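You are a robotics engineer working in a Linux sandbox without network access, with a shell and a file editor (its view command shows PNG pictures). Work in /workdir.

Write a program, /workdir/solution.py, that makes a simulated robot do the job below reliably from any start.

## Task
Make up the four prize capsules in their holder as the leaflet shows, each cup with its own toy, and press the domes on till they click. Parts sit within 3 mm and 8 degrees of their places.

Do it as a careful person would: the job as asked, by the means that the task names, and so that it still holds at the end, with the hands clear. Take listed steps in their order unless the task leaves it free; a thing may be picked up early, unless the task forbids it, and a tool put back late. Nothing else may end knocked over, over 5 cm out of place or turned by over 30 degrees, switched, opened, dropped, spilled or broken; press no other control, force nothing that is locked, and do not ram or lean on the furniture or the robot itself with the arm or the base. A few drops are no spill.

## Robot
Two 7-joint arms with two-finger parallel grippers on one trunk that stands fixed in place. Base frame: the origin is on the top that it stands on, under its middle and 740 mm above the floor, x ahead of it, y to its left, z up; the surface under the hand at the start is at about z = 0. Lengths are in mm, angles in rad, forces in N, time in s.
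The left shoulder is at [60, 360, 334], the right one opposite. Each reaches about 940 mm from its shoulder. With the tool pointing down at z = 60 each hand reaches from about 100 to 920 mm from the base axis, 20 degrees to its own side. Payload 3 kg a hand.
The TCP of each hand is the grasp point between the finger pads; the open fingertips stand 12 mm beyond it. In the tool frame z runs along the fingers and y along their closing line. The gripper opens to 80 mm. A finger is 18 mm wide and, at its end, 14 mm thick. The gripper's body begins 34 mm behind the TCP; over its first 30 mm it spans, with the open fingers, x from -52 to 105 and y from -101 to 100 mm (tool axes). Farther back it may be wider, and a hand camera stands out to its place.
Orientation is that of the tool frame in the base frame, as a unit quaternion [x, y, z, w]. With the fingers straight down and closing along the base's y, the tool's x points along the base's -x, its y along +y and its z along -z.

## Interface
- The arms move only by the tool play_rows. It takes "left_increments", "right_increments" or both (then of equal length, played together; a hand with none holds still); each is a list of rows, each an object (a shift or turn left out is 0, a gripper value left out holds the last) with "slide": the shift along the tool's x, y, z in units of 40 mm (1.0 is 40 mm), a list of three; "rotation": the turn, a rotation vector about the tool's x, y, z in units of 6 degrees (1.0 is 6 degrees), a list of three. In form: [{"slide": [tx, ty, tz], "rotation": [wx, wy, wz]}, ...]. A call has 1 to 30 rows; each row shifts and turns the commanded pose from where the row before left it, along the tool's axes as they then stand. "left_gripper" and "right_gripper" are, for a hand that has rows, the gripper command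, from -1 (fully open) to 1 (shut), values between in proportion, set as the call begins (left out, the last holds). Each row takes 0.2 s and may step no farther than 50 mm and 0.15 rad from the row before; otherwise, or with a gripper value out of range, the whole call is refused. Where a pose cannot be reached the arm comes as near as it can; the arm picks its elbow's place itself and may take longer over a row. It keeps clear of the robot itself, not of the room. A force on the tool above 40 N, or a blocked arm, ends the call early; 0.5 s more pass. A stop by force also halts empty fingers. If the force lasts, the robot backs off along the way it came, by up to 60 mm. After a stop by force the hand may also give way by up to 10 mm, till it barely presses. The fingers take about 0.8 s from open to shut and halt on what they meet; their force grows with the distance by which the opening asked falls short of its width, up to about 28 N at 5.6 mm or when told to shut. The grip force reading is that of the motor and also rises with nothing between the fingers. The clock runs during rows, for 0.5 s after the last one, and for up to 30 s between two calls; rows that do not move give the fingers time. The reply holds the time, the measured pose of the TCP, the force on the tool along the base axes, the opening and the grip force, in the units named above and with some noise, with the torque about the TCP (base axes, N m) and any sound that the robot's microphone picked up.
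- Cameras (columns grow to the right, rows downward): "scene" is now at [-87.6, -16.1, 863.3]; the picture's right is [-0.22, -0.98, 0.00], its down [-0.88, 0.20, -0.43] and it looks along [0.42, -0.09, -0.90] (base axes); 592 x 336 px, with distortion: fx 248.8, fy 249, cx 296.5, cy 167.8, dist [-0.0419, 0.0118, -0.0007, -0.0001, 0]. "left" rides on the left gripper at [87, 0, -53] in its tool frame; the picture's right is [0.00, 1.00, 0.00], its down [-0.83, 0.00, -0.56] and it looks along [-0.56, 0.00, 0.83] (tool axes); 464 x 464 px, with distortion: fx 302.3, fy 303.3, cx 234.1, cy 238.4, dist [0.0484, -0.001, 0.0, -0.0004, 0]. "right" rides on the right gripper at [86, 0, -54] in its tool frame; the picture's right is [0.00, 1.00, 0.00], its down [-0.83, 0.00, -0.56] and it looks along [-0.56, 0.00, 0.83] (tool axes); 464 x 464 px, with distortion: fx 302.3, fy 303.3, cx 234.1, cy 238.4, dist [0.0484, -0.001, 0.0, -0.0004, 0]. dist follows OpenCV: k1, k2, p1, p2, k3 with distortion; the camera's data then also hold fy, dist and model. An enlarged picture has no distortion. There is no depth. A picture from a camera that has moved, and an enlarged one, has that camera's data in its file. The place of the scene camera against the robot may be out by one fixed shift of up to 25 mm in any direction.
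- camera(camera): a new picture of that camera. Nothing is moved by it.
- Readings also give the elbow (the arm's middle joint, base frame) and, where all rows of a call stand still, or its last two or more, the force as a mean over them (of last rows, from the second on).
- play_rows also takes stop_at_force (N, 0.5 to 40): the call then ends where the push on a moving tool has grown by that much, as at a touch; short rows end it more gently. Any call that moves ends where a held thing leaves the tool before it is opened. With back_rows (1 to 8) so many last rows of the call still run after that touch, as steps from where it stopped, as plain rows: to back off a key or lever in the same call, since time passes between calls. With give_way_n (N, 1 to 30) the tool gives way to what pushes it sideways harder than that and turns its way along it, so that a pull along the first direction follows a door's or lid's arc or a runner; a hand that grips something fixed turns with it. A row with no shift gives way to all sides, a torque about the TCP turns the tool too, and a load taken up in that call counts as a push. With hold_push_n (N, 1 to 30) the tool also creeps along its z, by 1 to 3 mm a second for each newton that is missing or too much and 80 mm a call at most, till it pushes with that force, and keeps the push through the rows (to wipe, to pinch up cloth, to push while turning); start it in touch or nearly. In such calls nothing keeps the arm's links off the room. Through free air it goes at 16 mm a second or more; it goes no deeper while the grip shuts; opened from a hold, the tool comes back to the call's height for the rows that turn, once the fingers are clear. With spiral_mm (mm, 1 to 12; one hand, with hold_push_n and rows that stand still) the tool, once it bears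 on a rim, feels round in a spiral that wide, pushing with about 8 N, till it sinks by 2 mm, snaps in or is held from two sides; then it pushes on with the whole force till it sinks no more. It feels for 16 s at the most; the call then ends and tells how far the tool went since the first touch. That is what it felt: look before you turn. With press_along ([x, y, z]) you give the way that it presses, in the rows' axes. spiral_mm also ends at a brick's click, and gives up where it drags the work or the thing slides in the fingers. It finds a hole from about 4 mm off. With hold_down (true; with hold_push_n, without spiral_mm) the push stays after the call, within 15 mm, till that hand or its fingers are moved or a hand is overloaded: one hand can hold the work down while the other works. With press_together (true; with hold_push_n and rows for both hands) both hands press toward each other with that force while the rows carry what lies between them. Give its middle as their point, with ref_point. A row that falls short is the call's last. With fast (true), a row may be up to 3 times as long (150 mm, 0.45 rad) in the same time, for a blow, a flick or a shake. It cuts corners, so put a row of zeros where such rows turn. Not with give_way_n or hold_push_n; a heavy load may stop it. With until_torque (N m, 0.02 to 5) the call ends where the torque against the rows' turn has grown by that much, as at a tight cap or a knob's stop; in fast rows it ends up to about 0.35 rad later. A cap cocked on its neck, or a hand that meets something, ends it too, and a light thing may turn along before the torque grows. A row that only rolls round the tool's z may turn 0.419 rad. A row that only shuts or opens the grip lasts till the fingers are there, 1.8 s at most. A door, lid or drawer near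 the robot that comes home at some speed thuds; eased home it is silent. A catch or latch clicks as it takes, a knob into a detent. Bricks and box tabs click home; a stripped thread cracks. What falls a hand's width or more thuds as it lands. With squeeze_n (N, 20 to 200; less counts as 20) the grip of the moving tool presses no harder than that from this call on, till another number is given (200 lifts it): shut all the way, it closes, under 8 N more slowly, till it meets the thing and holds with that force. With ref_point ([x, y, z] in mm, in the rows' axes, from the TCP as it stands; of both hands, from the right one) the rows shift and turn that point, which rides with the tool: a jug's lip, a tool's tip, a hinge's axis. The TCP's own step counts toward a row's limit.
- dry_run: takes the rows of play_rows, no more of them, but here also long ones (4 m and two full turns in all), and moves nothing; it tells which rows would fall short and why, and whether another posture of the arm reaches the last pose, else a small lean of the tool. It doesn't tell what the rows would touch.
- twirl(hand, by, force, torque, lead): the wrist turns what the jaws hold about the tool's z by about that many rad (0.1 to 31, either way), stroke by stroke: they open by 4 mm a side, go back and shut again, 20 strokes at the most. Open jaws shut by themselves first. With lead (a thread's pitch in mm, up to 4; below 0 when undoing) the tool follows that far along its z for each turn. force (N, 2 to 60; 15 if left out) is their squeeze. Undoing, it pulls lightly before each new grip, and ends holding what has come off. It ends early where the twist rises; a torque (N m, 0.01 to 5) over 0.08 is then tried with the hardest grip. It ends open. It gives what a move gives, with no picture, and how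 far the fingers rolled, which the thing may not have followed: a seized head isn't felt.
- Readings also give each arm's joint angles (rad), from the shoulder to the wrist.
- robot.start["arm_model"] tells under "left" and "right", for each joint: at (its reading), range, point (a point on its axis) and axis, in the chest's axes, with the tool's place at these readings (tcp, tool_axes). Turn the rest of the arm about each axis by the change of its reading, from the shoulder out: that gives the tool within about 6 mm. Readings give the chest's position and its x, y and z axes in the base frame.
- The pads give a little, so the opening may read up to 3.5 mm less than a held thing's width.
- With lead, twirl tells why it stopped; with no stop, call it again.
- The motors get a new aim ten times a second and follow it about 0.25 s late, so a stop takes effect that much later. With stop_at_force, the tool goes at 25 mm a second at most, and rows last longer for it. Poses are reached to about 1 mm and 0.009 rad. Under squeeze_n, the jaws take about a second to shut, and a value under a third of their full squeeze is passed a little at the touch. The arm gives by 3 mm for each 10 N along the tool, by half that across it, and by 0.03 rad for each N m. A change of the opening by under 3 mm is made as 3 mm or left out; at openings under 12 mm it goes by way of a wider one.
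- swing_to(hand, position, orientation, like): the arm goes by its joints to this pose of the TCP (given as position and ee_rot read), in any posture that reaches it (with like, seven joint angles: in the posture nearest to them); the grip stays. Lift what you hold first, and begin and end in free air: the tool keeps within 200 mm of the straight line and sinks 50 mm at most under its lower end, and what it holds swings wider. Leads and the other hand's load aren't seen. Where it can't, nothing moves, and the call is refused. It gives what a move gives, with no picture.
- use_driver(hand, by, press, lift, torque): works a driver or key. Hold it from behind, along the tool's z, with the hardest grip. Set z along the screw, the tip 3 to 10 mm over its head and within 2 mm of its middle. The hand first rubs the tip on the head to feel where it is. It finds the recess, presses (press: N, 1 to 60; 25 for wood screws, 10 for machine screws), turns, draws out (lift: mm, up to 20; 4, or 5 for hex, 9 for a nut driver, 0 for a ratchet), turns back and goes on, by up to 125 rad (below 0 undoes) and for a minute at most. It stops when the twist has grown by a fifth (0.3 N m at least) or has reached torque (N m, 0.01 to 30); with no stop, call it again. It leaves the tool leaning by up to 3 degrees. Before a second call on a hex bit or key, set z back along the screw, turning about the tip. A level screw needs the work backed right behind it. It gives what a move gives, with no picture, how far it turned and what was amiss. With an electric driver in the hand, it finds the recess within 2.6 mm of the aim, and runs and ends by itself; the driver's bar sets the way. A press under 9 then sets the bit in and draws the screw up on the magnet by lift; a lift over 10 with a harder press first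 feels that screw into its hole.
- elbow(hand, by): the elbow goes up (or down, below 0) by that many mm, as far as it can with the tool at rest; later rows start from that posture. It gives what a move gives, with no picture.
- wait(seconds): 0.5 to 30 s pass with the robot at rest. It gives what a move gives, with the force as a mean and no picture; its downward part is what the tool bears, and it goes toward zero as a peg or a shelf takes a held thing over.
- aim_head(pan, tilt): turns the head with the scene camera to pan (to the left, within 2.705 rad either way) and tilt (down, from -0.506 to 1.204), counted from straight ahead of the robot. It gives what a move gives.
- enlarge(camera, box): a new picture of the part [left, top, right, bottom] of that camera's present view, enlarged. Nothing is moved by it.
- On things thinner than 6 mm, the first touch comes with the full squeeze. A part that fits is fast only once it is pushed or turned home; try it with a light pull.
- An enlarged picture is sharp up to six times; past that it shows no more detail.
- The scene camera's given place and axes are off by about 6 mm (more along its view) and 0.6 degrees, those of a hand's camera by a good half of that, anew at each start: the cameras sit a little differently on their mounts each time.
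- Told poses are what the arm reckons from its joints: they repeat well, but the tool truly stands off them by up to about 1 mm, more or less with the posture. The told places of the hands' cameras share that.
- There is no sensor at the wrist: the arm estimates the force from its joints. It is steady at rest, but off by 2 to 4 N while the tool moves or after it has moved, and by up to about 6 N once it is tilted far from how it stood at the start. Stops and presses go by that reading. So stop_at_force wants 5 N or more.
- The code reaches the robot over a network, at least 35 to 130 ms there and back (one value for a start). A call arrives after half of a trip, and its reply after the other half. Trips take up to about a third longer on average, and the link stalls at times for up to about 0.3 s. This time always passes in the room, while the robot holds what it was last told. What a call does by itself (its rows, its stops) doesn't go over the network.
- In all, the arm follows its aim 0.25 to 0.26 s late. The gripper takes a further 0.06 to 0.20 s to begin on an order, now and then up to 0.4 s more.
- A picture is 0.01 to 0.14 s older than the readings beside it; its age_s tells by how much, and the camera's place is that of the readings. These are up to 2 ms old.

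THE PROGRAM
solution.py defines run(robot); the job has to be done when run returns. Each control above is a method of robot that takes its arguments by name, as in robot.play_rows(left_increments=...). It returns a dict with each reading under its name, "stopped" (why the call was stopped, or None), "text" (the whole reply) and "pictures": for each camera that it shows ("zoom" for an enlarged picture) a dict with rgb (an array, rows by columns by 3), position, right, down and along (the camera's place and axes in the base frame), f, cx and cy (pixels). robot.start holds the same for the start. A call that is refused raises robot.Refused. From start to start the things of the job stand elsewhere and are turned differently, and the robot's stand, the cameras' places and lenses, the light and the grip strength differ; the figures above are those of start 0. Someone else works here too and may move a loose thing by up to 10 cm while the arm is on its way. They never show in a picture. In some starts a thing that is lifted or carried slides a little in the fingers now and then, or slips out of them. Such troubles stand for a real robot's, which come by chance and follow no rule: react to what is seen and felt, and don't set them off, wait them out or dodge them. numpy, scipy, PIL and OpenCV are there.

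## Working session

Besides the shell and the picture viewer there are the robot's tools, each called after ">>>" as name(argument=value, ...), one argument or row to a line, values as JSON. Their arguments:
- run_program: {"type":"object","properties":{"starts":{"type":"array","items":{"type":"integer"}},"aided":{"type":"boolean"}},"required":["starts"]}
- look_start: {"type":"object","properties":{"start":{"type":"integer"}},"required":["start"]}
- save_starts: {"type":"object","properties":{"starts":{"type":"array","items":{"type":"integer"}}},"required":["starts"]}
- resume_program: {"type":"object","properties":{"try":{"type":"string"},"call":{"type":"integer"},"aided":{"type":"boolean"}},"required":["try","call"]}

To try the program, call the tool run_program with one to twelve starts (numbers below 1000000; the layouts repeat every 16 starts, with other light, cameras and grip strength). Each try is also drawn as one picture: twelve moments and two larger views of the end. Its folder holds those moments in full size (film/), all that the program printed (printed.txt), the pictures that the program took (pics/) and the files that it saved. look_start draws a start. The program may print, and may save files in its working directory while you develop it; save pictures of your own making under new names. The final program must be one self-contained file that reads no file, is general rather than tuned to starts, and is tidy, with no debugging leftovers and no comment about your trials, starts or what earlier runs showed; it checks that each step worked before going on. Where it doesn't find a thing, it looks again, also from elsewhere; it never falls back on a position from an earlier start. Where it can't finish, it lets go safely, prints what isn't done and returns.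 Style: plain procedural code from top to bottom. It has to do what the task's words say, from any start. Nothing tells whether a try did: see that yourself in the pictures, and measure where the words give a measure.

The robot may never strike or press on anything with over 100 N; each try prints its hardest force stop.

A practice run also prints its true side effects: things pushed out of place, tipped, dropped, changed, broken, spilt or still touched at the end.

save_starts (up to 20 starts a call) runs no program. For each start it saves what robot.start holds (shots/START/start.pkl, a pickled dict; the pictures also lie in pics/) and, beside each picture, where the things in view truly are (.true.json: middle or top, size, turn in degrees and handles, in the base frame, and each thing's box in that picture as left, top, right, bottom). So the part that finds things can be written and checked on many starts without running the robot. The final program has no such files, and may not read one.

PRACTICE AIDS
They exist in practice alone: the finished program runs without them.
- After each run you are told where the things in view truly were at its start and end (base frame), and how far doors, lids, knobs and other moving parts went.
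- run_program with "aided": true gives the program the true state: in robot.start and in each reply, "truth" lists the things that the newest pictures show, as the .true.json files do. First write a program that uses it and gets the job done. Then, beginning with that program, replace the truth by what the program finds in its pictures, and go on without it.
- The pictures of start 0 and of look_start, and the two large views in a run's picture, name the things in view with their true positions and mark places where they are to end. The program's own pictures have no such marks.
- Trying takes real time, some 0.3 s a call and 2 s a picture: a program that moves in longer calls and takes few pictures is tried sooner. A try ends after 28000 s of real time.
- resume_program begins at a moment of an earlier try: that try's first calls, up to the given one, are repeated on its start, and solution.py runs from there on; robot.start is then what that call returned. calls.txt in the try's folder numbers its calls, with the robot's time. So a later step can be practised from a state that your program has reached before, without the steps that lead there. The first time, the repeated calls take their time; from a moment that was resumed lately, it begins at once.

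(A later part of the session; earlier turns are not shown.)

```bash
cd /workdir && cat src/40_see.py src/50_find.py src/55_measure.py
```

```text
# ---------------------------------------------------------------- pictures

def view_of(picture, camera):
    """A picture with its camera's told place and axes (right, down, along as columns)."""
    left, _, right = np.linalg.svd(np.column_stack([picture["right"], picture["down"], picture["along"]]))
    return {"camera": camera, "rgb": picture["rgb"].astype(np.float32), "f": picture["f"],
            "centre": np.array([picture["cx"], picture["cy"]]), "size": np.array(picture["rgb"].shape[1::-1]),
            "told": (np.array(picture["position"], float), left @ right)}


def note_mount(hand, picture):
    """Keep a hand camera's data, with its place and axes in the tool's frame."""
    view, tool = view_of(picture, hand), orientation(hand).as_matrix()
    now[hand]["mount"] = dict(view, told=((view["told"][0] - position(hand)) @ tool, tool.T @ view["told"][1]))


def standing(camera):
    """A camera's data as it stands now. A hand's camera is placed by the hand's own pose."""
    if camera == "scene":
        return now["head view"]
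    view, tool = now[camera]["mount"], orientation(camera).as_matrix()
    return dict(view, told=(position(camera) + tool @ view["told"][0], tool @ view["told"][1]))


def look(camera, point=None, width=None):
    """A new picture without distortion: all that the camera sees, or so many mm of it round a point."""
    view = standing(camera)
    size = view["size"]
    middle = half = size / 2
    if point is not None:
        place, axes = camera_pose(view)
        half = half * np.clip(width * view["f"] / ((point - place) @ axes[:, 2]) / size[0], 1 / 6, 1)
        middle = np.clip(project(view, point), half, size - half)
    picture = call("enlarge", camera=camera, box=[round(edge) for edge in (*(middle - half), *(middle + half))])
    return dict(view_of(picture["pictures"]["zoom"], camera), told=standing(camera)["told"])


def camera_pose(view):
    """The camera's place and axes, with the correction found for its mount."""
    (place, axes), fix = view["told"], world.get(view["camera"] + " fix", np.zeros(6))
    return place + axes @ fix[:3], axes @ Rotation.from_rotvec(fix[3:]).as_matrix()


def project(view, points):
    place, axes = camera_pose(view)
    local = (points - place) @ axes
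    return view["centre"] + view["f"] * local[..., :2] / np.maximum(local[..., 2:], 1e-3)


def unproject(view, pixels, z):
    """Where the rays through these pixels meet the level z."""
    place, axes = camera_pose(view)
    flat = (np.asarray(pixels, float) - view["centre"]) / view["f"]
    rays = np.concatenate([flat, np.ones(flat.shape[:-1] + (1,))], -1) @ axes.T
    return place + rays * ((z - place[2]) / rays[..., 2])[..., None]


def sample(view, points, image=None):
    """The picture's values at these points (rows by columns by 3); NaN outside it."""
    pixels = project(view, points).astype(np.float32)
    return cv2.remap(view["rgb"] if image is None else image, pixels[..., 0], pixels[..., 1], cv2.INTER_LINEAR,
                     borderValue=(np.nan,) * 3)


def level_grid(middle, half_size, step, z):
    """Points of a level patch, laid out as the robot sees them: x up the rows, y to the left."""
    xs, ys = (middle[k] - step * np.arange(-round(half_size[k] / step), round(half_size[k] / step) + 1) for k in (0, 1))
    return np.stack(np.broadcast_arrays(xs[:, None], ys, z), -1)


def against_table(patch, step):
    """A level patch with its light evened out, so that the bare table has its own colour all over."""
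    logs = np.log(patch + 4)
    coarse = np.nan_to_num(logs[::4, ::4])
    seen, blue = coarse[..., 0] > 0, coarse[..., 2] - coarse[..., 0]
    usual = np.median(coarse[seen & (np.abs(blue - np.percentile(blue[seen], 88)) < 0.08)], 0)
    ground = usual
    for reach in (0.4, 0.25, 0.12):
        bare = (np.ptp(coarse - ground, axis=2) < 0.12) & (np.abs(coarse - ground).max(2) < reach)
        total = cv2.GaussianBlur(np.dstack([(coarse - usual) * bare[..., None], bare]).astype(np.float32), (0, 0), 12 / step)
        ground = usual + total[..., :3] / (total[..., 3:] + 0.01)
    return np.exp(logs - cv2.resize(ground, patch.shape[1::-1])) * TABLE


def hue_saturation_value(rgb):
    hsv = cv2.cvtColor(np.nan_to_num(rgb).astype(np.float32), cv2.COLOR_RGB2HSV)
    return hsv[..., 0], hsv[..., 1], hsv[..., 2]


def likeness(name, rgb):
    """From 0 to 1: how well each pixel of a balanced picture has the colour of that cup or toy."""
    hue, saturation, value = hue_saturation_value(rgb)
    if name == "cat":
        return np.clip((0.22 - saturation) / 0.06, 0, 1) * np.clip((value - 150) / 30, 0, 1)
    middle, spread = HUES[name]
    least = 0.36 if name == "blue cup" else 0.22
    off = np.abs((hue - middle + 180) % 360 - 180) / spread
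    return np.clip(2.5 - 2 * off, 0, 1) * np.clip((saturation - least) / 0.1, 0, 1)


def ring_mean(image, inner, outer, step, sector=None):
    """The mean of a level patch over a ring, or a sixth of it, round each of its points."""
    size = int(outer / step) + 1
    x, y = np.mgrid[-size:size + 1, -size:size + 1] * step
    radius = np.hypot(x, y)
    kernel = np.clip((outer - radius) / step + 0.5, 0, 1) - (inner > 0) * np.clip((inner - radius) / step + 0.5, 0, 1)
    if sector is not None:
        kernel *= np.abs(wrap(np.arctan2(y, x) - sector * np.pi / 3)) < np.pi / 6
    return cv2.filter2D(image.astype(np.float32), -1, kernel / kernel.sum(), borderType=cv2.BORDER_CONSTANT)


def peak(score):
    return np.unravel_index(np.argmax(score), score.shape)


def mosaic(views, grid, step):
    """The views' pictures of a level patch, joined and balanced."""
    joined = np.full(grid.shape, np.nan, np.float32)
    for view in views:
        patch = sample(view, grid)
        joined = np.where(np.isnan(patch), joined, patch)
    return against_table(joined, step)

# ---------------------------------------------------------------- finding things

def seats_of(holder):
    """The middles of the four seats, from the robot's left to its right."""
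    return holder[:2] + np.outer([1.5, 0.5, -0.5, -1.5], PITCH * heading(holder[2] + np.pi / 2))


def find_holder(views, middle, half_size):
    """The holder's place and turn as these views show it, by its four pale rings; or None."""
    step = 1.5
    grid = level_grid(middle, half_size, step, BANDS["seat"][1])
    patch = mosaic(views, grid, step)
    _, saturation, value = hue_saturation_value(patch)
    grey = ring_mean((saturation < 0.14) & (value > 110), 0, 33, step)
    votes = ring_mean(value, 27.5, 32, step) - (ring_mean(value, 22, 26, step) + ring_mean(value, 33, 36, step)) / 2
    votes = np.clip(votes, 0, 40) * np.clip(2 * grey - 1, 0, 1)
    best = (3.0, None)
    for turn in np.radians(np.arange(-20, 20.1, 0.5)):
        shifted = [cv2.warpAffine(votes, np.array([[1, 0, y / step], [0, 1, x / step]]), votes.shape[::-1])
                   for x, y in seats_of(np.array([0, 0, turn]))]
        score = (np.mean(shifted, 0) + np.min(shifted, 0)) / 2
        if score.max() > best[0]:
            best = (score.max(), np.append(grid[peak(score)][:2], turn))
    trace("holder", best)
    return best[1]


def find_leaflet(views, holder):
    """The middle of the leaflet's lower edge, and the ways across and up its sheet; or None."""
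    step = 2.0
    grid = level_grid(holder[:2] + [215, 0], (135, 400), step, 0.0)
    _, saturation, value = hue_saturation_value(mosaic(views, grid, step))
    paper = ndimage.binary_opening((saturation < 0.2) & (value > 135), iterations=1)
    paper = ndimage.binary_opening(ndimage.binary_fill_holes(ndimage.binary_closing(paper, iterations=2)), iterations=9)
    labels, count = ndimage.label(paper)
    if not count:
        return None
    sheet = grid[labels == np.argmax(np.bincount(labels.ravel())[1:]) + 1][:, :2]
    turns = np.radians(np.arange(-30, 30.1, 0.25))
    depths = sheet @ heading(turns)
    turn = turns[np.argmax((depths < np.percentile(depths, 0.3, axis=0) + 8).sum(0))]
    back, across = heading(turn), heading(turn - np.pi / 2)
    edge = np.percentile(sheet @ back, 0.3)
    width = (sheet @ across)[sheet @ back < edge + 25]
    trace("leaflet width", np.ptp(width))
    if abs(np.ptp(width) - SHEET[0]) > 60:
        return None
    foot = edge * back + (width.min() + width.max()) / 2 * across
    return at(foot, 0), at(across, 0), at(np.sin(SHEET_LEAN) * back, np.cos(SHEET_LEAN))


def read_leaflet(leaflet):
    """The cup and the toy for each seat, from the leaflet's view from above; or None."""
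    foot, across, upward = leaflet
    middle, step, pitch = foot + 135 * across + 66 * upward, 0.5, 27.1
    rights, ups = np.meshgrid(np.arange(-72, 72, step), np.arange(35, -35, -step))
    patch = sample(look("scene", middle, 170), middle + rights[..., None] * across + ups[..., None] * upward)
    value = np.nan_to_num(patch).max(2)
    patch = 300 * (np.nan_to_num(patch) / np.median(patch[value > np.percentile(value, 60)], 0)) ** 1.7

    def at_the_seats(image):
        return np.array([np.roll(image, round((1.5 - seat) * pitch / step), 1) for seat in range(4)])

    row, column = peak(at_the_seats(ring_mean(np.minimum(hue_saturation_value(patch)[1], 0.4), 0, 9, step)).sum(0))
    plan = []
    for names, inner, outer in ((CUPS, 5, 7.5), (TOYS, 0, 3)):
        scores = np.array([at_the_seats(ring_mean(likeness(name, patch), inner, outer, step))[:, row, column]
                           for name in names]).T
        seats, chosen = linear_sum_assignment(scores, maximize=True)
        trace("leaflet", scores[seats, chosen], np.sort(scores, None)[-5])
        if np.sort(scores[seats, chosen])[1] < 0.15:
            return None
        plan.append([names[index] for index in chosen])
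    return plan


def open_table(grid):
    """Which points lie clear of the holder, the leaflet and the robot's feet."""
    holder, (foot, across, upward) = world["holder"], world["leaflet"]
    offset = grid[..., :2] - holder[:2]
    clear = (np.abs(offset @ heading(holder[2])) > 40) | (np.abs(offset @ heading(holder[2] + np.pi / 2)) > 186)
    clear &= ((grid - foot) @ np.cross(UP, across) < -15) | (np.abs((grid - foot) @ across) > SHEET[0] / 2 + 45)
    for spot, radius in ((shoulder("left"), 105), (shoulder("right"), 105), (np.zeros(2), 60)):
        clear &= np.linalg.norm(grid[..., :2] - spot[:2], axis=2) > radius
    return clear


def dome_scores(patch, step):
    """How much less blue than its surroundings on all sides the table is within a dome's width."""
    change = np.nan_to_num(np.log(patch / TABLE), nan=9)
    plain = ndimage.binary_erosion((np.abs(change).max(2) < 0.4) & (np.ptp(change, axis=2) < 0.2), iterations=2)
    paler = np.clip(change[..., 0] - change[..., 2], -0.02, 0.12) * plain
    share = ring_mean(plain, 0, 20, step)
    inside = ring_mean(paler, 0, 20, step) / np.maximum(share, 0.75)
    shares = np.array([ring_mean(plain, 32, 42, step, sector) for sector in range(6)])
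    around = np.array([ring_mean(paler, 32, 42, step, sector) for sector in range(6)]) / np.maximum(shares, 0.1)
    around = np.sort(np.where(shares > 0.4, around, 0), axis=0)[-2:].mean(0)
    return (inside - around) * ((shares > 0.6).sum(0) >= 3) * (share > 0.6)


def find_parts(views, middle, half_size):
    """The loose parts that these views show: (score, name, place) for each."""
    step = 1.5
    grid = level_grid(middle, half_size, step, 15.0)
    patch = mosaic(views, grid, step)
    clear = open_table(grid)
    hue, saturation, _ = hue_saturation_value(patch)
    table = (np.abs(hue - 204) < 16) & (saturation > 0.13) & (saturation < 0.36)
    found = []
    for name in CUPS + TOYS:
        radius = 26 if name in CUPS else 12
        like = likeness(name, patch)
        score = ring_mean(like, 0, radius, step) - ring_mean(like * (0.7 + 0.8 * clear), radius + 9, radius + 17, step)
        score *= clear * np.clip(ring_mean(table, radius + 9, radius + 20, step) / 0.2 - 1.5, 0, 1)
        found.append((score.max(), name, grid[peak(score)][:2]))
    score = 13 * dome_scores(patch, step) * clear
    for _ in range(6):
        spot = grid[peak(score)][:2]
        found.append((score.max(), "dome", spot))
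        score[np.linalg.norm(grid[..., :2] - spot, axis=2) < 48] = 0
    return found


def toy_middle(view, spot):
    """The middle of the outline of the toy at `spot`."""
    step = 1.5
    grid = level_grid(spot, (90, 90), step, 15.0)
    solid = np.ptp(np.nan_to_num(np.log(mosaic([view], grid, step) / TABLE)), axis=2) > 0.13
    distance = np.linalg.norm(grid[..., :2] - spot, axis=2)
    labels = ndimage.label(ndimage.binary_opening(solid & (distance < 36), iterations=2))[0]
    inner = labels[(distance < 8) & (labels > 0)]
    return grid[labels == np.bincount(inner).argmax()].mean(0)[:2] if len(inner) else spot

# ---------------------------------------------------------------- measuring things

def band_outline(view, kind, foot, lean=(0, 0), stretch=(0, 0)):
    """The edges of a band in a picture: their pixels, and the directions in which it gets brighter.

    A grip stretches the band along and across the camera's line of sight.
    """
    radius, height, half_width, half_height, sides = BANDS[kind]
    axes = camera_pose(view)[1]
    tipped = (Rotation.from_rotvec([*lean, 0]) * Rotation.from_euler("z", bearing(axes[:, 0]) + np.pi / 2)).as_matrix()
    circle = heading(np.linspace(0, 2 * np.pi, 72, endpoint=False)).T
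    outward = circle @ tipped[:, :2].T
    points = foot + (circle * np.add(radius, stretch)) @ tipped[:, :2].T + height * tipped[:, 2]
    middle, wider, higher = project(view, points + np.array([0 * outward, outward, 0 * outward + tipped[:, 2]]))
    normal = (np.roll(middle, 1, 0) - np.roll(middle, -1, 0)) @ [[0, 1], [-1, 0]]
    normal *= (np.sign(((wider - middle) * normal).sum(1)) / np.linalg.norm(normal, axis=1))[:, None]
    half = (half_width * np.abs(((wider - middle) * normal).sum(1))
            + half_height * np.abs(((higher - middle) * normal).sum(1)))[:, None]
    return np.vstack([middle + side * half * normal for side in sides]), np.vstack([-side * normal for side in sides])


def brightness(view):
    if "brightness" not in view:
        view["brightness"] = cv2.GaussianBlur(40 * np.log(view["rgb"] @ np.float32([0.45, 0.4, 0.15]) + 25), (0, 0), 0.9)
    return view["brightness"]


def edges_near(view, pixels, normals, window):
    """How far along each normal the nearest clear rise in brightness lies; NaN where there is none."""
    steps = np.arange(-window - 1, window + 1.01, 0.25)
    line = pixels[:, None] + steps[:, None] * normals[:, None]
    rise = 4 * np.gradient(ndimage.map_coordinates(brightness(view), [line[..., 1], line[..., 0]], order=1,
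                                                   cval=np.nan), axis=1)
    rise = np.nan_to_num(rise) * np.isfinite(rise).all(1)[:, None]
    best = (np.sqrt(np.maximum(rise, 0)) * (1 - 0.4 * (steps / (window + 1)) ** 2)).argmax(1)
    top = rise[np.arange(len(rise)), best]
    weight = np.maximum(rise - 0.6 * top[:, None], 0) * (np.abs(steps - steps[best][:, None]) <= 1.5)
    return np.where((top > 0.5) & (np.abs(steps[best]) <= window), weight @ steps / (weight.sum(1) + 1e-9), np.nan)


def fit_outlines(outlines, start, leeway, windows):
    """Fit the numbers that `outlines` turns into (view, pixels, normals) to the pictures' edges.

    Gives them, and the share of the outlines' points that lie on an edge.
    """
    numbers, leeway = np.array(start, float), np.array(leeway, float)
    for window in windows:
        drawn = outlines(numbers)
        pixels, normals = (np.vstack([outline[k] for outline in drawn]) for k in (1, 2))
        offsets = np.concatenate([edges_near(*outline, window) for outline in drawn])
        seen = np.isfinite(offsets)
        slopes = np.array([((np.vstack([outline[1] for outline in outlines(numbers + nudge / 20)]) - pixels) * normals).sum(1)
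                           for nudge in np.diag(leeway)]).T[seen] * 20
        misses, drift = offsets[seen], (numbers - start) / leeway
        for _ in range(8):
            weighted = slopes.T / (1 + (misses / max(0.5, window / 4)) ** 2)
            step = np.linalg.solve(weighted @ slopes + np.eye(len(numbers)), weighted @ offsets[seen] - drift)
            misses = offsets[seen] - slopes @ step
        numbers = numbers + step * leeway
    inside = ((pixels > 3) & (pixels < drawn[0][0]["size"] - 4)).all(1)
    return numbers, (np.abs(misses) < 1).sum() / max(inside.sum(), len(inside) / 3)


def band_votes(view, kind, foot, reach):
    """Where, within `reach` of `foot` and at its height, the picture shows such a band best."""
    radius, height, half_width, half_height, sides = BANDS[kind]
    step, size = 0.5, int((radius + 5) / 0.5)
    grid = level_grid(foot, [reach + size * step] * 2, step, foot[2] + height)
    slopes = np.nan_to_num(np.gradient(cv2.GaussianBlur(sample(view, grid, brightness(view)), (0, 0), 0.8)))
    slopes /= np.maximum(np.hypot(*slopes), 1.5)
    offsets = np.mgrid[-size:size + 1, -size:size + 1] * step
    distance = np.hypot(*offsets) + 1e-9
    weight = sum(-side * np.exp(-((distance - radius - side * (half_width + half_height / 2)) / 0.5) ** 2) for side in sides)
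    votes = sum(cv2.matchTemplate(slope.astype(np.float32), (weight * offset / distance).astype(np.float32), cv2.TM_CCORR)
                for slope, offset in zip(slopes, offsets)) / np.abs(weight).sum()
    return votes.max(), at(grid[size:, size:][peak(votes)], foot[2])


def measure_band(view, kind, foot, reach, drops=(0,), free=(0, 0), squash=0.0):
    """A band's foot, its lean, and the share of it that shows there.

    It is sought within `reach` of `foot`, and so far below it as `drops` say. `free` gives the
    leeway of its height and of its lean, and `squash` by how much a grip has narrowed its radius.
    """
    start = max((band_votes(view, kind, foot - drop * UP, reach) for drop in drops), key=lambda vote: vote[0])[1]
    leeway = np.array([3, 3, free[0], free[1], free[1], 0.2 * bool(squash)]) + 1e-5
    numbers, share = fit_outlines(lambda trial: [(view, *band_outline(view, kind, trial[:3], trial[3:5], (0, -trial[5])))],
                                  [*start, 0, 0, squash], leeway, (6, 4, 2.5, 2))
    return numbers[:3], numbers[3:], share


def dark_spots(view, middle):
    """The pixels of the small black spots near a point, and how faint each is against what lies round it."""
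    scale = view["f"] / np.linalg.norm(middle - camera_pose(view)[0])
    value = cv2.GaussianBlur(view["rgb"].max(2), (0, 0), 0.15 * scale)
    size = 2 * int(2.4 * scale) + 1
    around = cv2.morphologyEx(value, cv2.MORPH_CLOSE, cv2.getStructuringElement(cv2.MORPH_ELLIPSE, (size, size)))
    depth = np.maximum(0.62 - value / (around + 1), 0) * (around > 60)
    labels, count = ndimage.label(depth > 0)
    indices = np.arange(1, count + 1)
    areas = ndimage.sum(depth > 0, labels, indices) / scale ** 2
    kept = indices[(areas > 0.7) & (areas < 11) & (ndimage.maximum(depth, labels, indices) > 0.1)] if count else []
    spots = np.array(ndimage.center_of_mass(np.minimum(depth, 0.1), labels, kept)).reshape(-1, 2)
    circle = heading(np.arange(16) * np.pi / 8)[:, None]
    inner, outer = (ndimage.map_coordinates(value, spots.T[..., None] + radius * scale * circle, order=1, mode="nearest")
                    for radius in (0.5, 2.1))
    return spots[:, ::-1], np.maximum(0, inner.mean(1) / (np.sort(outer)[:, 3] + 1) - 0.4) / 0.45


def find_face(view, toy, foot, reach):
    """A toy's foot, within `reach` of `foot`, and the way it faces; None if its eyes don't show."""
    half, height, ahead = EYES[toy]
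    pixels, faint = dark_spots(view, foot + height * UP)
    spots, best = unproject(view, pixels, foot[2] + height)[:, :2], (1.0, None)
    for pair in map(list, permutations(range(len(spots)), 2)):
        right_eye, left_eye = spots[pair]
        face = bearing(left_eye - right_eye) - np.pi / 2
        middle = (left_eye + right_eye) / 2 - ahead * heading(face)
        doubt = np.linalg.norm([(apart(left_eye, right_eye) / 2 / half - 1) / 0.15, apart(middle, foot) / reach,
                                faint[pair].max()])
        if doubt < best[0]:
            best = (doubt, (at(middle, foot[2]), wrap(face)))
    return best[1]


def fit_camera(camera, views, holder, leeway):
    """Correct a camera's mount from its views of the empty seats. Gives the holder and the fit's share."""
    def rims(trial):
        world[camera + " fix"] = trial[:6]
        return np.array([project(view, at(seat, BANDS["seat"][1])) for view in views for seat in seats_of(trial[6:])])

    def outlines(trial):
        world[camera + " fix"] = trial[:6]
        return [(view, *band_outline(view, "seat", at(seat, 0))) for view in views for seat in seats_of(trial[6:])]

    start = np.append(world.get(camera + " fix", np.zeros(6)), holder)
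    votes = [(view, *band_votes(view, "seat", at(seat, 0), 12)) for view in views for seat in seats_of(holder)]
    pixels = np.array([project(view, foot + BANDS["seat"][1] * UP) for view, _, foot in votes])
    clear = np.array([vote for _, vote, _ in votes]) > 0.25
    trace("votes", np.round([vote for _, vote, _ in votes], 2))
    start = least_squares(lambda trial: np.append((rims(trial) - pixels)[clear], (trial - start) / leeway),
                          start, x_scale=leeway, loss="soft_l1").x
    numbers, share = fit_outlines(outlines, start, leeway, (4, 3, 2, 1.5))
    world[camera + " fix"] = numbers[:6]
    return numbers[6:], share
```

```bash
cd /workdir && cat src/60_survey.py src/70_handle.py
```

```text
# ---------------------------------------------------------------- getting to know the table

def posts_around(spot):
    """All loose parts and seats but those at `spot`, as upright cylinders."""
    posts = [(*place, *SIZES[kind_of(name)][:2]) for name, place in world["loose"]]
    posts += [(*seat, 32 if top < 40 else 27, top) for seat, top in zip(seats_of(world["holder"]), world["tops"])]
    return [post for post in posts if apart(post, spot) > 20]


def pillars():
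    """The arms' stands and the mast, as upright cylinders."""
    return [(*shoulder(hand)[:2], 103, 400) for hand in HANDS] + [(0, 0, 40, 900)]


def skyline():
    """What a travelling hand has to pass over."""
    if "holder" not in world:
        return [(0, 0, 1e4, 280)]
    return [(0, 0, 1e4, 36)] + [(*seat, 36, top) for seat, top in zip(seats_of(world["holder"]), world["tops"])]


def clear_the_view():
    """Lift both hands and park them at their own sides."""
    for hand in sorted(HANDS, key=lambda hand: position(hand)[2]):
        park(hand, -0.38 * np.sign(shoulder(hand)[1]))


def head_views():
    """The whole table from the head, and its six parts enlarged."""
    return [look("scene")] + [look("scene", np.array([x, y, 0]), 560) for x in (450, 150) for y in (480, -480, 0)]


def note_parts(found):
    """Keep the loose parts that were seen clearly."""
    for score, name, place in found:
        if score > 0.55 and name not in world["placed"]:
            world["loose"] = [(known, spot) for known, spot in world["loose"]
                              if apart(spot, place) > 22 and (known != name or name == "dome")] + [(name, place)]


def forget(spot):
    world["loose"] = [(name, place) for name, place in world["loose"] if apart(place, spot) > 22]


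def survey():
    """Find the holder and read the leaflet. Gives the head camera's views."""
    for pan, tilt in ((0, 1.1), (0.3, 1.0), (-0.3, 1.0), (0, 1.2)):
        call("aim_head", pan=pan, tilt=tilt)
        now["head view"] = view_of(call("camera", camera="scene")["pictures"]["scene"], "scene")
        views = head_views()
        holder = find_holder(views, (340, 0), (180, 540))
        leaflet = holder is not None and find_leaflet(views, holder)
        plan = leaflet and read_leaflet(leaflet)
        if plan:
            world.update(holder=holder, leaflet=leaflet, cups=plan[0], toys=plan[1])
            return views
    raise Stuck("the holder and its leaflet can't be made out")


def calibrate(hand):
    """Correct the hand's camera by views of the empty holder from three sides. Gives the holder."""
    holder = world["holder"]
    ways = ways_to(hand, holder[:2], 100, 220, holder[2] + np.radians([0, -70, 70]), 80, [])
    families = [[way for way in ways if np.allclose(way["posture"][:6], first["posture"][:6])] for first in ways]
    for family in sorted(families, key=lambda family: sum(way["cost"] - 20 for way in family))[:6]:
        way = min(family, key=lambda way: abs(way["yaw"] - holder[2]))
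        found = find_holder([look(hand)], holder[:2], (90, 220)) if take_way(way) else None
        if found is None or not move(hand, at(found, 100)):
            continue
        views = []
        for way in sorted(family, key=lambda way: way["yaw"]):
            if swing(hand, rolled_to(hand, [joints(hand)], way["yaw"])[0], at(found, 100), pointing_down(way["yaw"])):
                views.append(look(hand))
        found, share = fit_camera(hand, views, found, np.array([4, 4, 7, 0.006, 0.006, 0.006, 10, 10, 0.05]))
        trace("calibrated", hand, len(views), found, share, world[hand + " fix"] * [1, 1, 1, 57, 57, 57])
        if len(views) > 1 and share > 0.6:
            return found
        del world[hand + " fix"]
    raise Stuck(f"the {hand} hand's camera can't make out the holder")


def settle_cameras(views):
    """Calibrate the hands' cameras, and bring the head camera's views in line with theirs."""
    for hand in sorted(HANDS, key=lambda hand: -apart(shoulder(hand), world["holder"])):
        holder = calibrate(hand)
        world["scene fix"] = np.zeros(6)
        shift = holder - find_holder(views, holder[:2], (90, 220))
        world["scene fix"][:3] = at(shift, 0) @ views[0]["told"][1]
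        fit_camera("scene", views[1:], holder, np.array([20, 20, 20, 1e-4, 1e-4, 1e-4, 0.01, 0.01, 0.02]))
        trace("scene fix", camera_pose(views[0])[0] - views[0]["told"][0])
        world.update(holder=holder, leaflet=find_leaflet(views, holder) or world["leaflet"])


def search_by_hand(enough):
    """Look down on one part of the table after another, behind the shoulders first, till `enough` is found."""
    spots = [shoulder(hand)[:2] + [ahead, aside * np.sign(shoulder(hand)[1])]
             for ahead, aside in ((170, 200), (170, -190), (370, 90), (-20, 270), (370, -230)) for hand in HANDS[::-1]]
    for spot in spots:
        if enough():
            return
        ways = [way for hand in HANDS for way in ways_to(hand, spot, 240, 240, TURNS[::2], 80, [])]
        for way in sorted(ways, key=lambda way: way["cost"] + 0.5 * abs(wrap(way["yaw"] - bearing(spot))))[:3]:
            if take_way(way):
                found = find_parts([look(way["hand"])], spot, (240, 240))
                trace("searched", spot, found)
                note_parts(found)
                break


def whereabouts(name):
    """Where loose parts of that name lie. If none is known, all cameras look for one."""
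    def known():
        return [place for loose, place in world["loose"] if loose == name]

    if not known():
        clear_the_view()
        note_parts(find_parts(head_views(), (310, 0), (320, 760)))
        search_by_hand(known)
    if not known():
        raise Stuck(f"the {name} can't be found")
    return known()


# ---------------------------------------------------------------- handling a part
# A part is a dict: its name, its seat's number, the place of its foot, and for a toy the way it faces.

def seat_foot(part):
    return at(seats_of(world["holder"])[part["seat"]], SIZES[kind_of(part["name"])][2])


def hover_height(part):
    """The TCP's height from which a hand looks at the part and comes down on it."""
    return part["foot"][2] + SIZES[kind_of(part["name"])][3] + 46


def grip_point(part, yaw, lean):
    """Where the TCP is in the grip. A leaning hand keeps its fingertips at the part's axis and off the table."""
    return part["foot"] + at(-10 * lean * heading(yaw), max(SIZES[kind_of(part["name"])][3], 13.5 + 8 * lean))


def carry_plans(part, tried):
    """Pairs of ways, to the part and on to its seat, best first. No pair has a yaw near those `tried`.

    A toy's two yaws differ by the turn that it needs, and best show its face to the camera.
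    """
    _, _, level, grip, width = SIZES[kind_of(part["name"])]
    foot, seat, front = part["foot"], seat_foot(part), world["holder"][2]
    onward = front if part["face"] is None else part["face"] + np.pi
    plans = []
    for hand in HANDS:
        picks = ways_to(hand, foot[:2], foot[2] + grip, hover_height(part), onward + TURNS, width + 20,
                        posts_around(foot))
        drops = ways_to(hand, seat[:2], level + grip, max(*world["tops"], 36) + grip + 10, front + TURNS, width + 10,
                        posts_around(seat))
        for pick in picks:
            aside = abs(wrap(pick["yaw"] - onward))
            fitting = [drop for drop in drops if part["face"] is None
                       or abs(wrap(pick["yaw"] - onward - drop["yaw"] + front)) < 0.01]
            if fitting and all(abs(wrap(pick["yaw"] - yaw)) > 1.5 for yaw in tried):
                costs = (np.array([drop["cost"] + 0.3 * abs(wrap(drop["yaw"] - front)) for drop in fitting])
                         + 0.25 * np.abs([drop["posture"] - pick["posture"] for drop in fitting]).max(1))
                cost = (pick["cost"] + costs.min() + 0.25 * np.abs(pick["posture"] - joints(hand)).max()
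                        + 0.5 * (position(other(hand))[2] < 300)
                        + (part["face"] is not None) * (0.8 * min(aside, 1) + 2.5 * (aside > 0.9)))
                plans.append((cost, pick, fitting[costs.argmin()]))
    return [plan[1:] for plan in sorted(plans, key=lambda plan: plan[0])]


def any_ways(part):
    """Ways to the part with any yaw, or with the hand leaning away from the robot's nearest pillar; best first."""
    foot, gap, posts = part["foot"], SIZES[kind_of(part["name"])][4] + 20, posts_around(part["foot"])
    facing = bearing(min(pillars(), key=lambda pillar: apart(pillar, foot) - pillar[2])[:2] - foot[:2])
    ways = []
    for yaws, lean in [(TURNS, 0)] + [([facing + aside], lean) for aside in (0, -0.35, 0.35) for lean in LEANS]:
        point = grip_point(part, yaws[0], lean)
        for hand in HANDS:
            ways += ways_to(hand, point[:2], point[2], hover_height(part), np.array(yaws), gap, posts, lean)
    return sorted(ways, key=lambda way: way["cost"] + 4 * way["lean"])


def measure(hand, part, reach, level=False):
    """Look closely within `reach` of the part's place. Tells whether it was measured there.

    With `level`, a cup's or dome's height is measured too.
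    """
    kind, foot = kind_of(part["name"]), part["foot"]
    if kind in TOYS:
        view = look(hand, foot + EYES[kind][1] * UP, 36 + 2 * reach)
        found = find_face(view, kind, foot, reach)
        if found:
            part["foot"], part["face"] = found
        trace_part("face", part, found is not None)
        return found is not None
    view = look(hand, foot + BANDS[kind][1] * UP, 62 + 2 * reach)
    found, _, share = measure_band(view, kind, foot, reach, free=(2 * level, 0))
    if share > 0.5:
        part["foot"] = found
    trace_part("band", part, share)
    return share > 0.5


def sight(hand, part):
    """From above, find the part on the table anew. Tells whether it is about there."""
    name, view = part["name"], look(hand)
    if name == "dome":
        spot, _, score = measure_band(view, name, at(part["foot"], 0), 35)
    else:
        score, _, spot = next(found for found in find_parts([view], part["foot"], (150, 150)) if found[1] == name)
        spot = toy_middle(view, spot) if name in TOYS else spot
    trace("sight", name, score, spot[:2] - part["foot"][:2])
    forget(part["foot"])
    if score < 0.5:
        return False
    if apart(spot, part["foot"]) > 10:
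        part["face"] = None
    if part["face"] is None:
        part["foot"] = at(spot, 0)
    note_parts([(1, name, part["foot"][:2])])
    return True


def come_over(part):
    """Bring a hand over the part, ready to grip it. Gives its two ways, or None if it has to be found anew."""
    tried = []
    for _ in range(8):
        plans = carry_plans(part, tried if part["face"] is None else [])
        pick, drop = next((plan for plan in plans[:24:3] if take_way(plan[0])), (None, None))
        if not pick:
            return bring_out(part)
        hand, planned = pick["hand"], part["face"]
        if part["foot"][2] < 6 and not sight(hand, part):
            return None
        if apart(part["foot"], pick["target"]) > 25:
            tried = []
            continue
        measured = measure(hand, part, 9)
        if part["name"] not in TOYS:
            return (pick, drop) if measured else forget(part["foot"])
        if planned is not None and part["face"] is not None and abs(wrap(part["face"] - planned)) < 0.2:
            return dict(pick, yaw=pick["yaw"] + wrap(part["face"] - planned)), drop
        tried.append(pick["yaw"])
    return None


def holds(hand, part):
    return abs(now[hand + "_finger_gap"] - SIZES[kind_of(part["name"])][4]) < 4.5


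def in_hand(hand, part):
    """The part's foot in the tool's frame, and how its face is turned against the hand."""
    turn = None if part["face"] is None else wrap(part["face"] - yaw_of(hand))
    return orientation(hand).inv().apply(part["foot"] - position(hand)), turn


def follow(hand, part, hold):
    """Set the part's place from the hand that holds it."""
    part["foot"] = position(hand) + orientation(hand).apply(hold[0])
    part["face"] = None if hold[1] is None else wrap(yaw_of(hand) + hold[1])


def rise(hand, height):
    for _ in range(3):
        if move(hand, at(now[hand]["aim"][0], height), pace=12):
            return


def let_go(hand, part):
    """Open the fingers, at first only a little, so that they don't kick the part, and lift them clear."""
    if part["name"] in TOYS:
        set_fingers(hand, now[hand + "_finger_gap"] + 1.6)
    set_fingers(hand, SIZES[kind_of(part["name"])][4] + 12)
    now[hand]["load"] = 0.0
    rise(hand, hover_height(part))


def take_up(part, way):
    """Grip the part and lift it. Gives its hold in the hand, or None."""
    hand, yaw, lean = way["hand"], way["yaw"], way["lean"]
    level, top, point = part["foot"][2], hover_height(part), grip_point(part, yaw, lean)
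    set_fingers(hand, SIZES[kind_of(part["name"])][4] + 20)
    there = move(hand, at(point, top), turn=pointing_down(yaw, lean)) and move(hand, point, pace=12, stop_at_force=10)
    there = there and (lean or measure(hand, part, 5, level=True) or part["name"] in TOYS)
    if there and apart(grip_point(part, yaw, lean), position(hand)) < 3:
        set_fingers(hand, 0, squeeze_n=20)
        trace("gripped", now[hand + "_finger_gap"], position(hand) - point)
        if holds(hand, part):
            forget(part["foot"])
            offset, turn = in_hand(hand, part)
            now[hand]["load"] = point[2] - level
            rise(hand, top)
            return offset * [1, 0, 1], turn
    part["foot"][2] = level
    let_go(hand, part)
    return None


def free_spots(hand, part):
    """Spots on the table for the held part where a hand has room on all its sides, the nearest first."""
    spots, posts = level_grid((300, 0), (180, 500), 20, 0.0).reshape(-1, 3), posts_around(part["foot"])
    tool = np.tile(orientation(hand).as_matrix(), (len(spots), 1, 1))
    held = hand_balls(spots + position(hand) - part["foot"], tool, 70)
    near, far = (np.column_stack([spots + height * UP, np.full(len(spots), radius)])[:, None]
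                 for height, radius in ((10, 48), (80, 120)))
    room = np.minimum.reduce([post_clearance(held, posts + pillars()) - 10, post_clearance(near, posts),
                              post_clearance(far, pillars()), leaflet_clearance(far)])
    return sorted(spots[room > 0], key=lambda spot: apart(spot, part["foot"]))


def put_aside(hand, part, hold):
    """Set the held part on a free spot of the table."""
    follow(hand, part, hold)
    above = position(hand) - part["foot"]
    rise(hand, max(position(hand)[2], above[2] + max(*world["tops"], 36) + 15 + 60 * abs(orientation(hand).apply([1, 0, 0])[2])))
    for spot in free_spots(hand, part)[:12:3]:
        if holds(hand, part) and move(hand, at(spot + above, position(hand)[2])):
            move(hand, spot + above + 8 * UP, pace=12, stop_at_force=10)
            move(hand, spot + above, pace=5, stop_at_force=8)
            note_parts([(1, part["name"], spot[:2])])
            break
    part["foot"][2] = 0
    let_go(hand, part)


def bring_out(part):
    """Move a part that an upright hand can't take, or can't see from its front, to a free spot."""
    way = next((way for way in any_ways(part)[:30:3] if take_way(way)), None)
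    if not way:
        forget(part["foot"])
        raise Stuck(f"no arm can get to the {part['name']}")
    trace("BRING OUT", part, way["hand"], way["lean"], way["own"])
    if sight(way["hand"], part) and apart(grip_point(part, way["yaw"], way["lean"]), way["target"]) < 12:
        measure(way["hand"], part, 9)
        hold = take_up(part, way)
        if hold:
            put_aside(way["hand"], part, hold)


def line_up(hand, hold, goal, yaw, within):
    """Bring the held part's foot to `goal`. The arm follows no tiny step, so it comes at it anew in short hops."""
    target = goal - pointing_down(yaw).apply(hold[0])
    move(hand, target, turn=pointing_down(yaw), pace=8, stop_at_force=10)
    for hop in range(14):
        miss = at(goal - position(hand) - orientation(hand).apply(hold[0]), 0)
        trace("line up", miss[:2], position(hand)[2] - target[2])
        if np.linalg.norm(miss) < within * (1 + hop / 14) or now["stopped"]:
            break
        move(hand, target + at(2 * heading(2.4 * hop), 4), target, pace=5)
    return not now["stopped"]


def push(hand):
    return now[hand + "_wrist_force"][2]


def press(hand, travel, most):
    """Press down in small steps till a click, or with `most` newtons, and ease off. Tells whether it clicked."""
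    clicks, unloaded = now["clicks"], push(hand)
    for _ in range(round((travel + most / 3) / 1.5)):
        going = sink(hand, 1.5)
        trace("press", position(hand), push(hand) - unloaded, now["clicks"] - clicks, now[hand + "_finger_gap"])
        if now["clicks"] > clicks or push(hand) - unloaded > most or not going:
            break
    bent = position(hand)[2] - now[hand]["aim"][0][2]
    if bent > 2:
        sink(hand, 1 - bent)
    trace("eased", position(hand), push(hand) - unloaded)
    return now["clicks"] > clicks


def set_down(hand, part, hold):
    """From over its seat, put the held part in its place and let go."""
    kind, goal = kind_of(part["name"]), seat_foot(part)
    _, height, level, grip, width = SIZES[kind]
    ready = {"cup": 25.0, "dome": 42.0}.get(kind, 42.0)
    follow(hand, part, hold)
    if kind == "dome":
        line_up(hand, hold, at(goal, 54), yaw_of(hand), 5)
        follow(hand, part, hold)
    view = look(hand, (at(goal, 25) + part["foot"] + 15 * UP) / 2, 110)
    under, _, share = measure_band(view, *(("seat", at(goal, 0)) if kind == "cup" else ("cup", at(goal, FLOOR))), 4)
    trace("under", under - goal, share)
    yaw = yaw_of(hand)
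    if kind in TOYS:
        before = dict(part)
        if measure(hand, part, 5):
            hold = in_hand(hand, part)
            trace("held", orientation(hand).inv().apply(part["foot"] - before["foot"]), before["face"] and np.degrees(wrap(part["face"] - before["face"])))
        if hold[1] is not None:
            yaw = world["holder"][2] + np.pi - hold[1]
    else:
        view = look(hand, part["foot"] + BANDS[kind][1] * UP, 70)
        squash = max(0.01, ({"cup": 50.6, "dome": 51.5}[kind] - now[hand + "_finger_gap"]) / 2)
        for free in ((3, 0.1), (3, 0), (0, 0)):
            found, lean, share = measure_band(view, kind, part["foot"], 4, free=free, squash=squash)
            trace("held", free, squash, orientation(hand).inv().apply(found - part["foot"]), lean * [57, 57, 1], share)
        part["foot"] = found
        hold = in_hand(hand, part)
    trace_part("over", part, 0)
    clicked = False
    if line_up(hand, hold, at(under, ready), yaw, 0.3 if kind == "dome" else 0.6):
        aim = now[hand]["aim"][0]
        if kind == "dome":
            sink(hand, ready - level - 3, pace=5)
            clicked = press(hand, 3, 30)
        else:
            move(hand, aim - (ready - level - 0.3) * UP if kind == "cup" else at(aim, 38 + TIP + 1.5), pace=6, stop_at_force=8)
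        trace("down", position(hand), now["stopped"], push(hand))
    follow(hand, part, hold)
    part["foot"][2] = level
    world["tops"][part["seat"]] = level + height
    let_go(hand, part)
    return clicked


def set_right(hand, part, middle):
    """Turn a toy by turning its cup, or else push it to `middle` between half-shut fingers."""
    askew, yaw = wrap(world["holder"][2] + np.pi - part["face"]), yaw_of(hand)
    if abs(askew) > TOLERANCE[1]:
        turn, low, gap = np.clip(askew, -0.7, 0.7), FLOOR + SIZES["cup"][3], SIZES["cup"][4]
    else:
        yaw += wrap(2 * (bearing(middle - part["foot"]) + np.pi / 2 - yaw)) / 2
        turn, low, gap = 0, RIM + TIP + 1.3, NUDGE_GAPS[part["name"]]
    trace("SET RIGHT", part["name"], np.degrees(askew), middle - part["foot"], np.degrees(yaw))
    set_fingers(hand, gap + 22)
    if (move(hand, at(middle, position(hand)[2]), turn=pointing_down(yaw))
            and move(hand, at(middle, low + 10), pace=12, stop_at_force=10) and move(hand, at(middle, low), pace=5, stop_at_force=8)):
        set_fingers(hand, gap + 4)
        set_fingers(hand, 0 if turn else gap)
        trace("nudged", now[hand + "_finger_gap"], position(hand) - middle, now[hand + "_grasp_force"])
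        if turn and move(hand, now[hand]["aim"][0], turn=pointing_down(yaw + turn)):
            part["face"] = wrap(part["face"] + turn)
        set_fingers(hand, now[hand + "_finger_gap"] + 3)
        set_fingers(hand, gap + 12)
    rise(hand, hover_height(part))
```

```bash
cd /workdir && cat src/80_job.py src/dev_trace.py mk.sh sm.py tr.sh ed.py dv.py; cat e19.py
```

```text
# ---------------------------------------------------------------- the job

def middle_of_seat(hand, part):
    """The middle of the part's seat as the hand's camera shows it."""
    goal = seat_foot(part)
    ring, _, share = measure_band(look(hand, at(goal, 25), 75), "seat", at(goal, 0), 3)
    trace("ring", ring - goal, share)
    return at(ring, goal[2]) if share > 0.25 else goal


def sits_right(part, middle):
    askew = abs(wrap(part["face"] - world["holder"][2] - np.pi)) if part["name"] in TOYS else 0
    trace("sits", part["name"], part["foot"] - middle, np.degrees(askew))
    return apart(part["foot"], middle) < TOLERANCE[0] and askew < TOLERANCE[1]


def put_in(name, seat):
    """Fetch a part and put it in its place, over again till it sits right."""
    part = None
    for _ in range(8):
        if part is None:
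            spot = min(whereabouts(name), key=lambda place: apart(place, seats_of(world["holder"])[seat]))
            part = {"name": name, "seat": seat, "foot": at(spot, 0), "face": None}
        trace("=====", name, seat, part["foot"])
        ways = come_over(part)
        if not ways:
            part = None
            continue
        hand = ways[0]["hand"]
        if name != "dome" and apart(part["foot"], seat_foot(part)) < 12:
            middle = middle_of_seat(hand, part)
            if sits_right(part, middle):
                return
            if name in TOYS:
                set_right(hand, part, middle)
                continue
        hold = take_up(part, ways[0])
        if not hold:
            continue
        arrived = take_way(ways[1])
        if not holds(hand, part) or not arrived:
            follow(hand, part, hold)
            trace_part("LOST", part, (arrived, now["stopped"], now[hand + "_finger_gap"]))
            set_fingers(hand, 70)
            now[hand]["load"] = 0.0
            look(hand)
            trace_part("LOST", part, 0)
            part = None
            continue
        clicked = set_down(hand, part, hold)
        if name == "dome":
            view = look(hand, seat_foot(part), 75)
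            trace("capsule", clicked, measure_band(view, "dome", seat_foot(part), 4), measure_band(view, "seat", at(seat_foot(part), 0), 3),
                  find_face(view, world["toys"][seat], at(seat_foot(part), 16), 8))
            trace_seat(seat)
            return
        if measure(hand, part, 6) and sits_right(part, middle_of_seat(hand, part)):
            return
    raise Stuck(f"the {name} doesn't get into its place")


def run(robot):
    now.update(robot.start, robot=robot, clicks=0)
    world.update(loose=[], placed=[], tops=[BANDS["seat"][1]] * 4)
    read_arm_models(robot.start)
    for hand in HANDS:
        take_aim_from_readings(hand)
        note_mount(hand, robot.start["pictures"][hand])
        rise(hand, 390)
    try:
        clear_the_view()
        views = survey()
        settle_cameras(views)
        note_parts(find_parts(views, (310, 0), (320, 760)))
        search_by_hand(lambda: len(world["loose"]) >= 12)
        trace("loose", world["loose"])
        for names in (world["cups"], world["toys"], ["dome"] * 4):
            for seat, name in enumerate(names):
                put_in(name, seat)
                world["placed"] += [name] * (name != "dome")
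        clear_the_view()
    except Stuck as reason:
        print("Not done:", reason)


np.set_printoptions(precision=2, suppress=True, linewidth=200, legacy="1.25")
LOG = open("trace.txt", "w")


def trace(*a):
    print(f"[{now.get('t', 0):.0f}]", *[round(float(x), 2) if isinstance(x, (float, np.floating)) else x for x in a], file=LOG, flush=True)


def true_of(name, foot):
    words = name.split()
    things = [t for t in now.get("truth", []) if all(w in t["name"] for w in words)]
    return min(things, key=lambda t: apart(t["centre"], foot), default=None)


def trace_part(tag, part, extra):
    t = true_of(part["name"], part["foot"])
    more = ""
    if t:
        more = f"| err {part['foot'] - at(t['centre'], t['foot_top_z'][0])} tilt {t['tilt']}"
        if part["face"] is not None:
            more += f" yaw err {np.degrees(wrap(part['face'] - np.radians(t['yaw'] - 90))):.1f}"
    trace(tag, part["name"], part["foot"], part["face"] and round(np.degrees(part["face"]), 1), extra, more)


def trace_seat(seat):
    spot = seats_of(world["holder"])[seat]
    trace("TRUE", [(t["name"].split()[-1], np.array(t["centre"]) - at(spot, 0), t["yaw"], t["tilt"]) for t in now.get("truth", []) if apart(t["centre"], spot) < 25])


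import copy
import pickle
import sys
LOOKS = open("looks.pkl", "wb")
plain_look = look


def look(camera, point=None, width=None):
    view = plain_look(camera, point, width)
    frame = sys._getframe(1)
    pickle.dump({"camera": camera, "told": view["told"], "point": point, "width": width, "by": frame.f_code.co_name, "from": frame.f_back.f_code.co_name,
                 "part": copy.deepcopy(frame.f_locals.get("part")), "world": copy.deepcopy(world),
                 "now": {k: strip(v) for k, v in now.items() if k not in ("robot", "arm_model", "text", "pictures")}}, LOOKS)
    LOOKS.flush()
    return view


def strip(v):
    return {k: strip(x) for k, x in v.items() if k != "rgb"} if isinstance(v, dict) else v


def restore(robot, run):
    import glob
    with open(glob.glob(f"/workdir/runs/{run}*/looks.pkl")[0], "rb") as h:
        while True:
            l = pickle.load(h)
            if l["now"]["t"] >= robot.start["t"] - 0.25: break
    world.update(l["world"]); now.update(l["now"])
    if "left" not in now:
        s = pickle.load(open("/workdir/shots/0/start.pkl", "rb")); now.update(s); read_arm_models(s)
        for hand in HANDS: note_mount(hand, s["pictures"][hand])
    now.update(robot.start, robot=robot)
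    for hand in HANDS: now[hand].setdefault("aim", (position(hand), orientation(hand)))
    trace("restored", l["now"]["t"], robot.start["t"], l["by"], l["part"])
    return l["part"]
#!/bin/bash
cat src/[0-8]*.py src/dev_trace.py "$@" > solution.py; python3 -m py_compile solution.py
import sys,glob,re
import numpy as np
for r in sorted(sum([glob.glob(f'runs/{a}*') for a in sys.argv[1:]],[])):
    print('##',r, open(r+'/printed.txt').read()[-300:].strip())
    last=None; out=[]; errs=[]
    for l in open(r+'/trace.txt'):
        l=l.rstrip(); w=l.split('] ',1)[1] if '] ' in l else l
        nums=lambda s:[float(x) for x in re.findall(r'-?\d+\.?\d*(?:e-?\d+)?',s)]
        if w.startswith('====='):
            k=w.split('[')[0]
            if k==last: out.append(l[:70])
            last=k
        elif re.match(r'STOPPED|refused|LOST|SET RIGHT|route None|NOTE',w): out.append(l[:150]+'  <'+(last or '')[6:]+'>')
        elif w.startswith('BRING'): out.append(l.split(' ')[0]+' BRING '+(last or '')[6:]+w[w.rindex('}')+1:])
        elif w.startswith('held ['):
            n=nums(w)
            if max(map(abs,n[:3]))>1.2 or (len(n)>3 and abs(n[3])>4): out.append(l[:150]+'  <'+last[6:]+'>')
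        elif w.startswith('held (3, 0.1)'):
            n=nums(w)[3:]
            if max(map(abs,n[:3]))>1.5 or max(map(abs,n[3:5]))>1.5 or n[-1]<0.5: out.append(l[:150]+'  <'+last[6:]+'>')
        elif w.startswith('TRUE'):
            t=re.findall(r"\('(\w+)', array\(\[(.*?)\]\), (.*?), (.*?)\)",w)
            errs.append(' '.join('%s %.1f'%(a[:3],np.hypot(*nums(b)[:2]))+('/%d'%(float(c)+90) if a not in('cup','dome') else '')+(' z%d'%nums(b)[2] if a=='dome' and nums(b)[2]!=50 else '')+(' tilt'+d if d!='0' else '') for a,b,c,d in t))
        elif w.startswith('loose'):
            n=w.count('array')
            if n!=12: out.append(l[:12]+' %d'%n)
        elif w.startswith('capsule False'): out.append(l[:30])
        elif w.startswith('calibrated') and nums(w)[4]<0.8: out.append(l[:150])
    print('\n'.join(out)); print(' | '.join(errs), l.split(' ')[0])
#!/bin/bash
# tr.sh RUN FROM-PATTERN [TO-PATTERN]
grep -v -E "\] (swing|route|searched|votes|holder|leaflet width)" runs/$1*/trace.txt | sed -n "/$2/,${3:+/}${3:-\$}${3:+/}p" | cut -c1-${W:-200}
path=None; s=None
def edit(p):
    global s,path
    if path: open(path,'w').write(s)
    path=p; s=open(p).read() if p else None
def rep(a,b):
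    global s
    assert s.count(a)==1,(s.count(a),a)
    s=s.replace(a,b)
def cut(a,b,new):
    """replace from marker a up to (not including) marker b (None = end)"""
    global s
    i=s.index(a); j=len(s) if b is None else s.index(b,i+1)
    s=s[:i]+new+s[j:]
import atexit; 
import json,glob,pickle,sys,time,re
exec(''.join(open(f).read() for f in sorted(glob.glob('/workdir/src/[0-8]*.py'))))
np.set_printoptions(precision=2,suppress=True,linewidth=170)
def trace(*a): print(*a)
def load_pic(f):
    p=json.load(open(f[:-4]+'.json')); p['rgb']=cv2.imread(f)[...,::-1].copy(); return p
def save(name,ims,cols=None,sc=1):
    cols=cols or len(ims); h=max(i.shape[0] for i in ims); w=max(i.shape[1] for i in ims)
    W=np.zeros((h*((len(ims)+cols-1)//cols),w*cols,3),np.uint8)
    for k,i in enumerate(ims):
        if i.ndim==2: i=np.dstack([i]*3)
        W[(k//cols)*h:(k//cols)*h+i.shape[0],(k%cols)*w:(k%cols)*w+i.shape[1]]=np.clip(i,0,255)
    if sc!=1: W=cv2.resize(W,None,fx=sc,fy=sc,interpolation=cv2.INTER_AREA if sc<1 else cv2.INTER_CUBIC)
    cv2.imwrite(name,W[...,::-1])
def truth0(i): return json.load(open(f'/workdir/shots/{i%16}/pics/000_scene.true.json'))['things']
def looks(run):
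    """All looks of a run, with their views."""
    fs=sorted(glob.glob(f'{run}/pics/*_zoom.png'),key=lambda f:int(f.split('/')[-1].split('_')[0])); out=[]
    with open(f'{run}/looks.pkl','rb') as h:
        for f in fs:
            try: l=pickle.load(h)
            except EOFError: break
            l['file']=f; l['run']=run; out.append(l)
    return out
def enter(l):
    world.clear(); world.update(l['world']); now.update(l['now'])
    if 'left' not in now: read_arm_models(pickle.load(open('/workdir/shots/0/start.pkl','rb')))
    v=view_of(load_pic(l['file']),l['camera']); v['told']=l.get('told',v['told']); return v
def true_of(name, foot):
    things = [t for t in now.get("truth", []) if all(w in t["name"] for w in name.split())]
    return min(things, key=lambda t: apart(t["centre"], foot), default=None)


def run(robot):
    part = restore(robot, RUN)
    hand = min(HANDS, key=lambda h: position(h)[2])
    goal = seat_foot(part); hold = in_hand(hand, part); yaw = yaw_of(hand); rng = np.random.default_rng(0); D = []
    R = pointing_down(yaw)

    def see():
        follow(hand, part, hold)
        v = look(hand, (at(goal, 25) + part["foot"] + 15 * UP) / 2, 110)
        cup = [measure_band(v, "cup", at(goal, FLOOR), 4, free=f)[0] for f in ((0, 0), (3, 0))]
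        v = look(hand, part["foot"] + 1.5 * UP, 70)
        dome = [orientation(hand).inv().apply(measure_band(v, "dome", part["foot"], 4, free=f, squash=s)[0] - position(hand)) for f, s in (((0, 0), 0), ((3, 0), 0))]
        toy = true_of(world["toys"][part["seat"]], goal)
        return cup, dome, np.array(toy["centre"]), toy["yaw"]

    before = see()
    trace("first", before)
    for k in range(N):
        cup = before[0][0]
        off = rng.normal(0, 0.4, 2) + 0.5 * (goal - cup)[:2]
        pace = (5, 1)[k % 2]
        line_up(hand, (before[1][1], None), at(cup[:2] + off, 42), yaw, 3)
        ev = []; last = np.array(true_of(world["toys"][part["seat"]], goal)["centre"])
        for step in (3, 1.1, 1.1, 1.1, -1.1, -1.1, -1.1, -3):
            sink(hand, step, pace=pace)
            z = (position(hand) + orientation(hand).apply(before[1][1]))[2]
            t = true_of(world["toys"][part["seat"]], goal); c = true_of(world["cups"][part["seat"]], goal)
            d = np.array(t["centre"]) - last; last = np.array(t["centre"])
            ev.append("%.1f" % z + ("!%d" % np.linalg.norm(d) if np.linalg.norm(d) > 1.5 else "") + ("t%d" % c["tilt"] if c["tilt"] else "") + ("z%d" % c["centre"][2] if c["centre"][2] != 25 else "") + ("F%d" % push(hand) if abs(push(hand)) > 3.5 else ""))
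            if len(ev) == 4: low = position(hand) + orientation(hand).apply(before[1][1]); f = push(hand)
        move(hand, at(now[hand]["aim"][0], 67.5))
        after = see()
        T = lambda v: R.inv().apply(at(v, 0))[:2]
        trace("TRIAL", pace, "mis", T(low - cup).round(1), "cup", T(after[0][0] - cup).round(1), "toy", T(after[2] - before[2]).round(0), " ".join(ev))
        if true_of(world["toys"][part["seat"]], goal)["tilt"] > 10: break
        before = after
```

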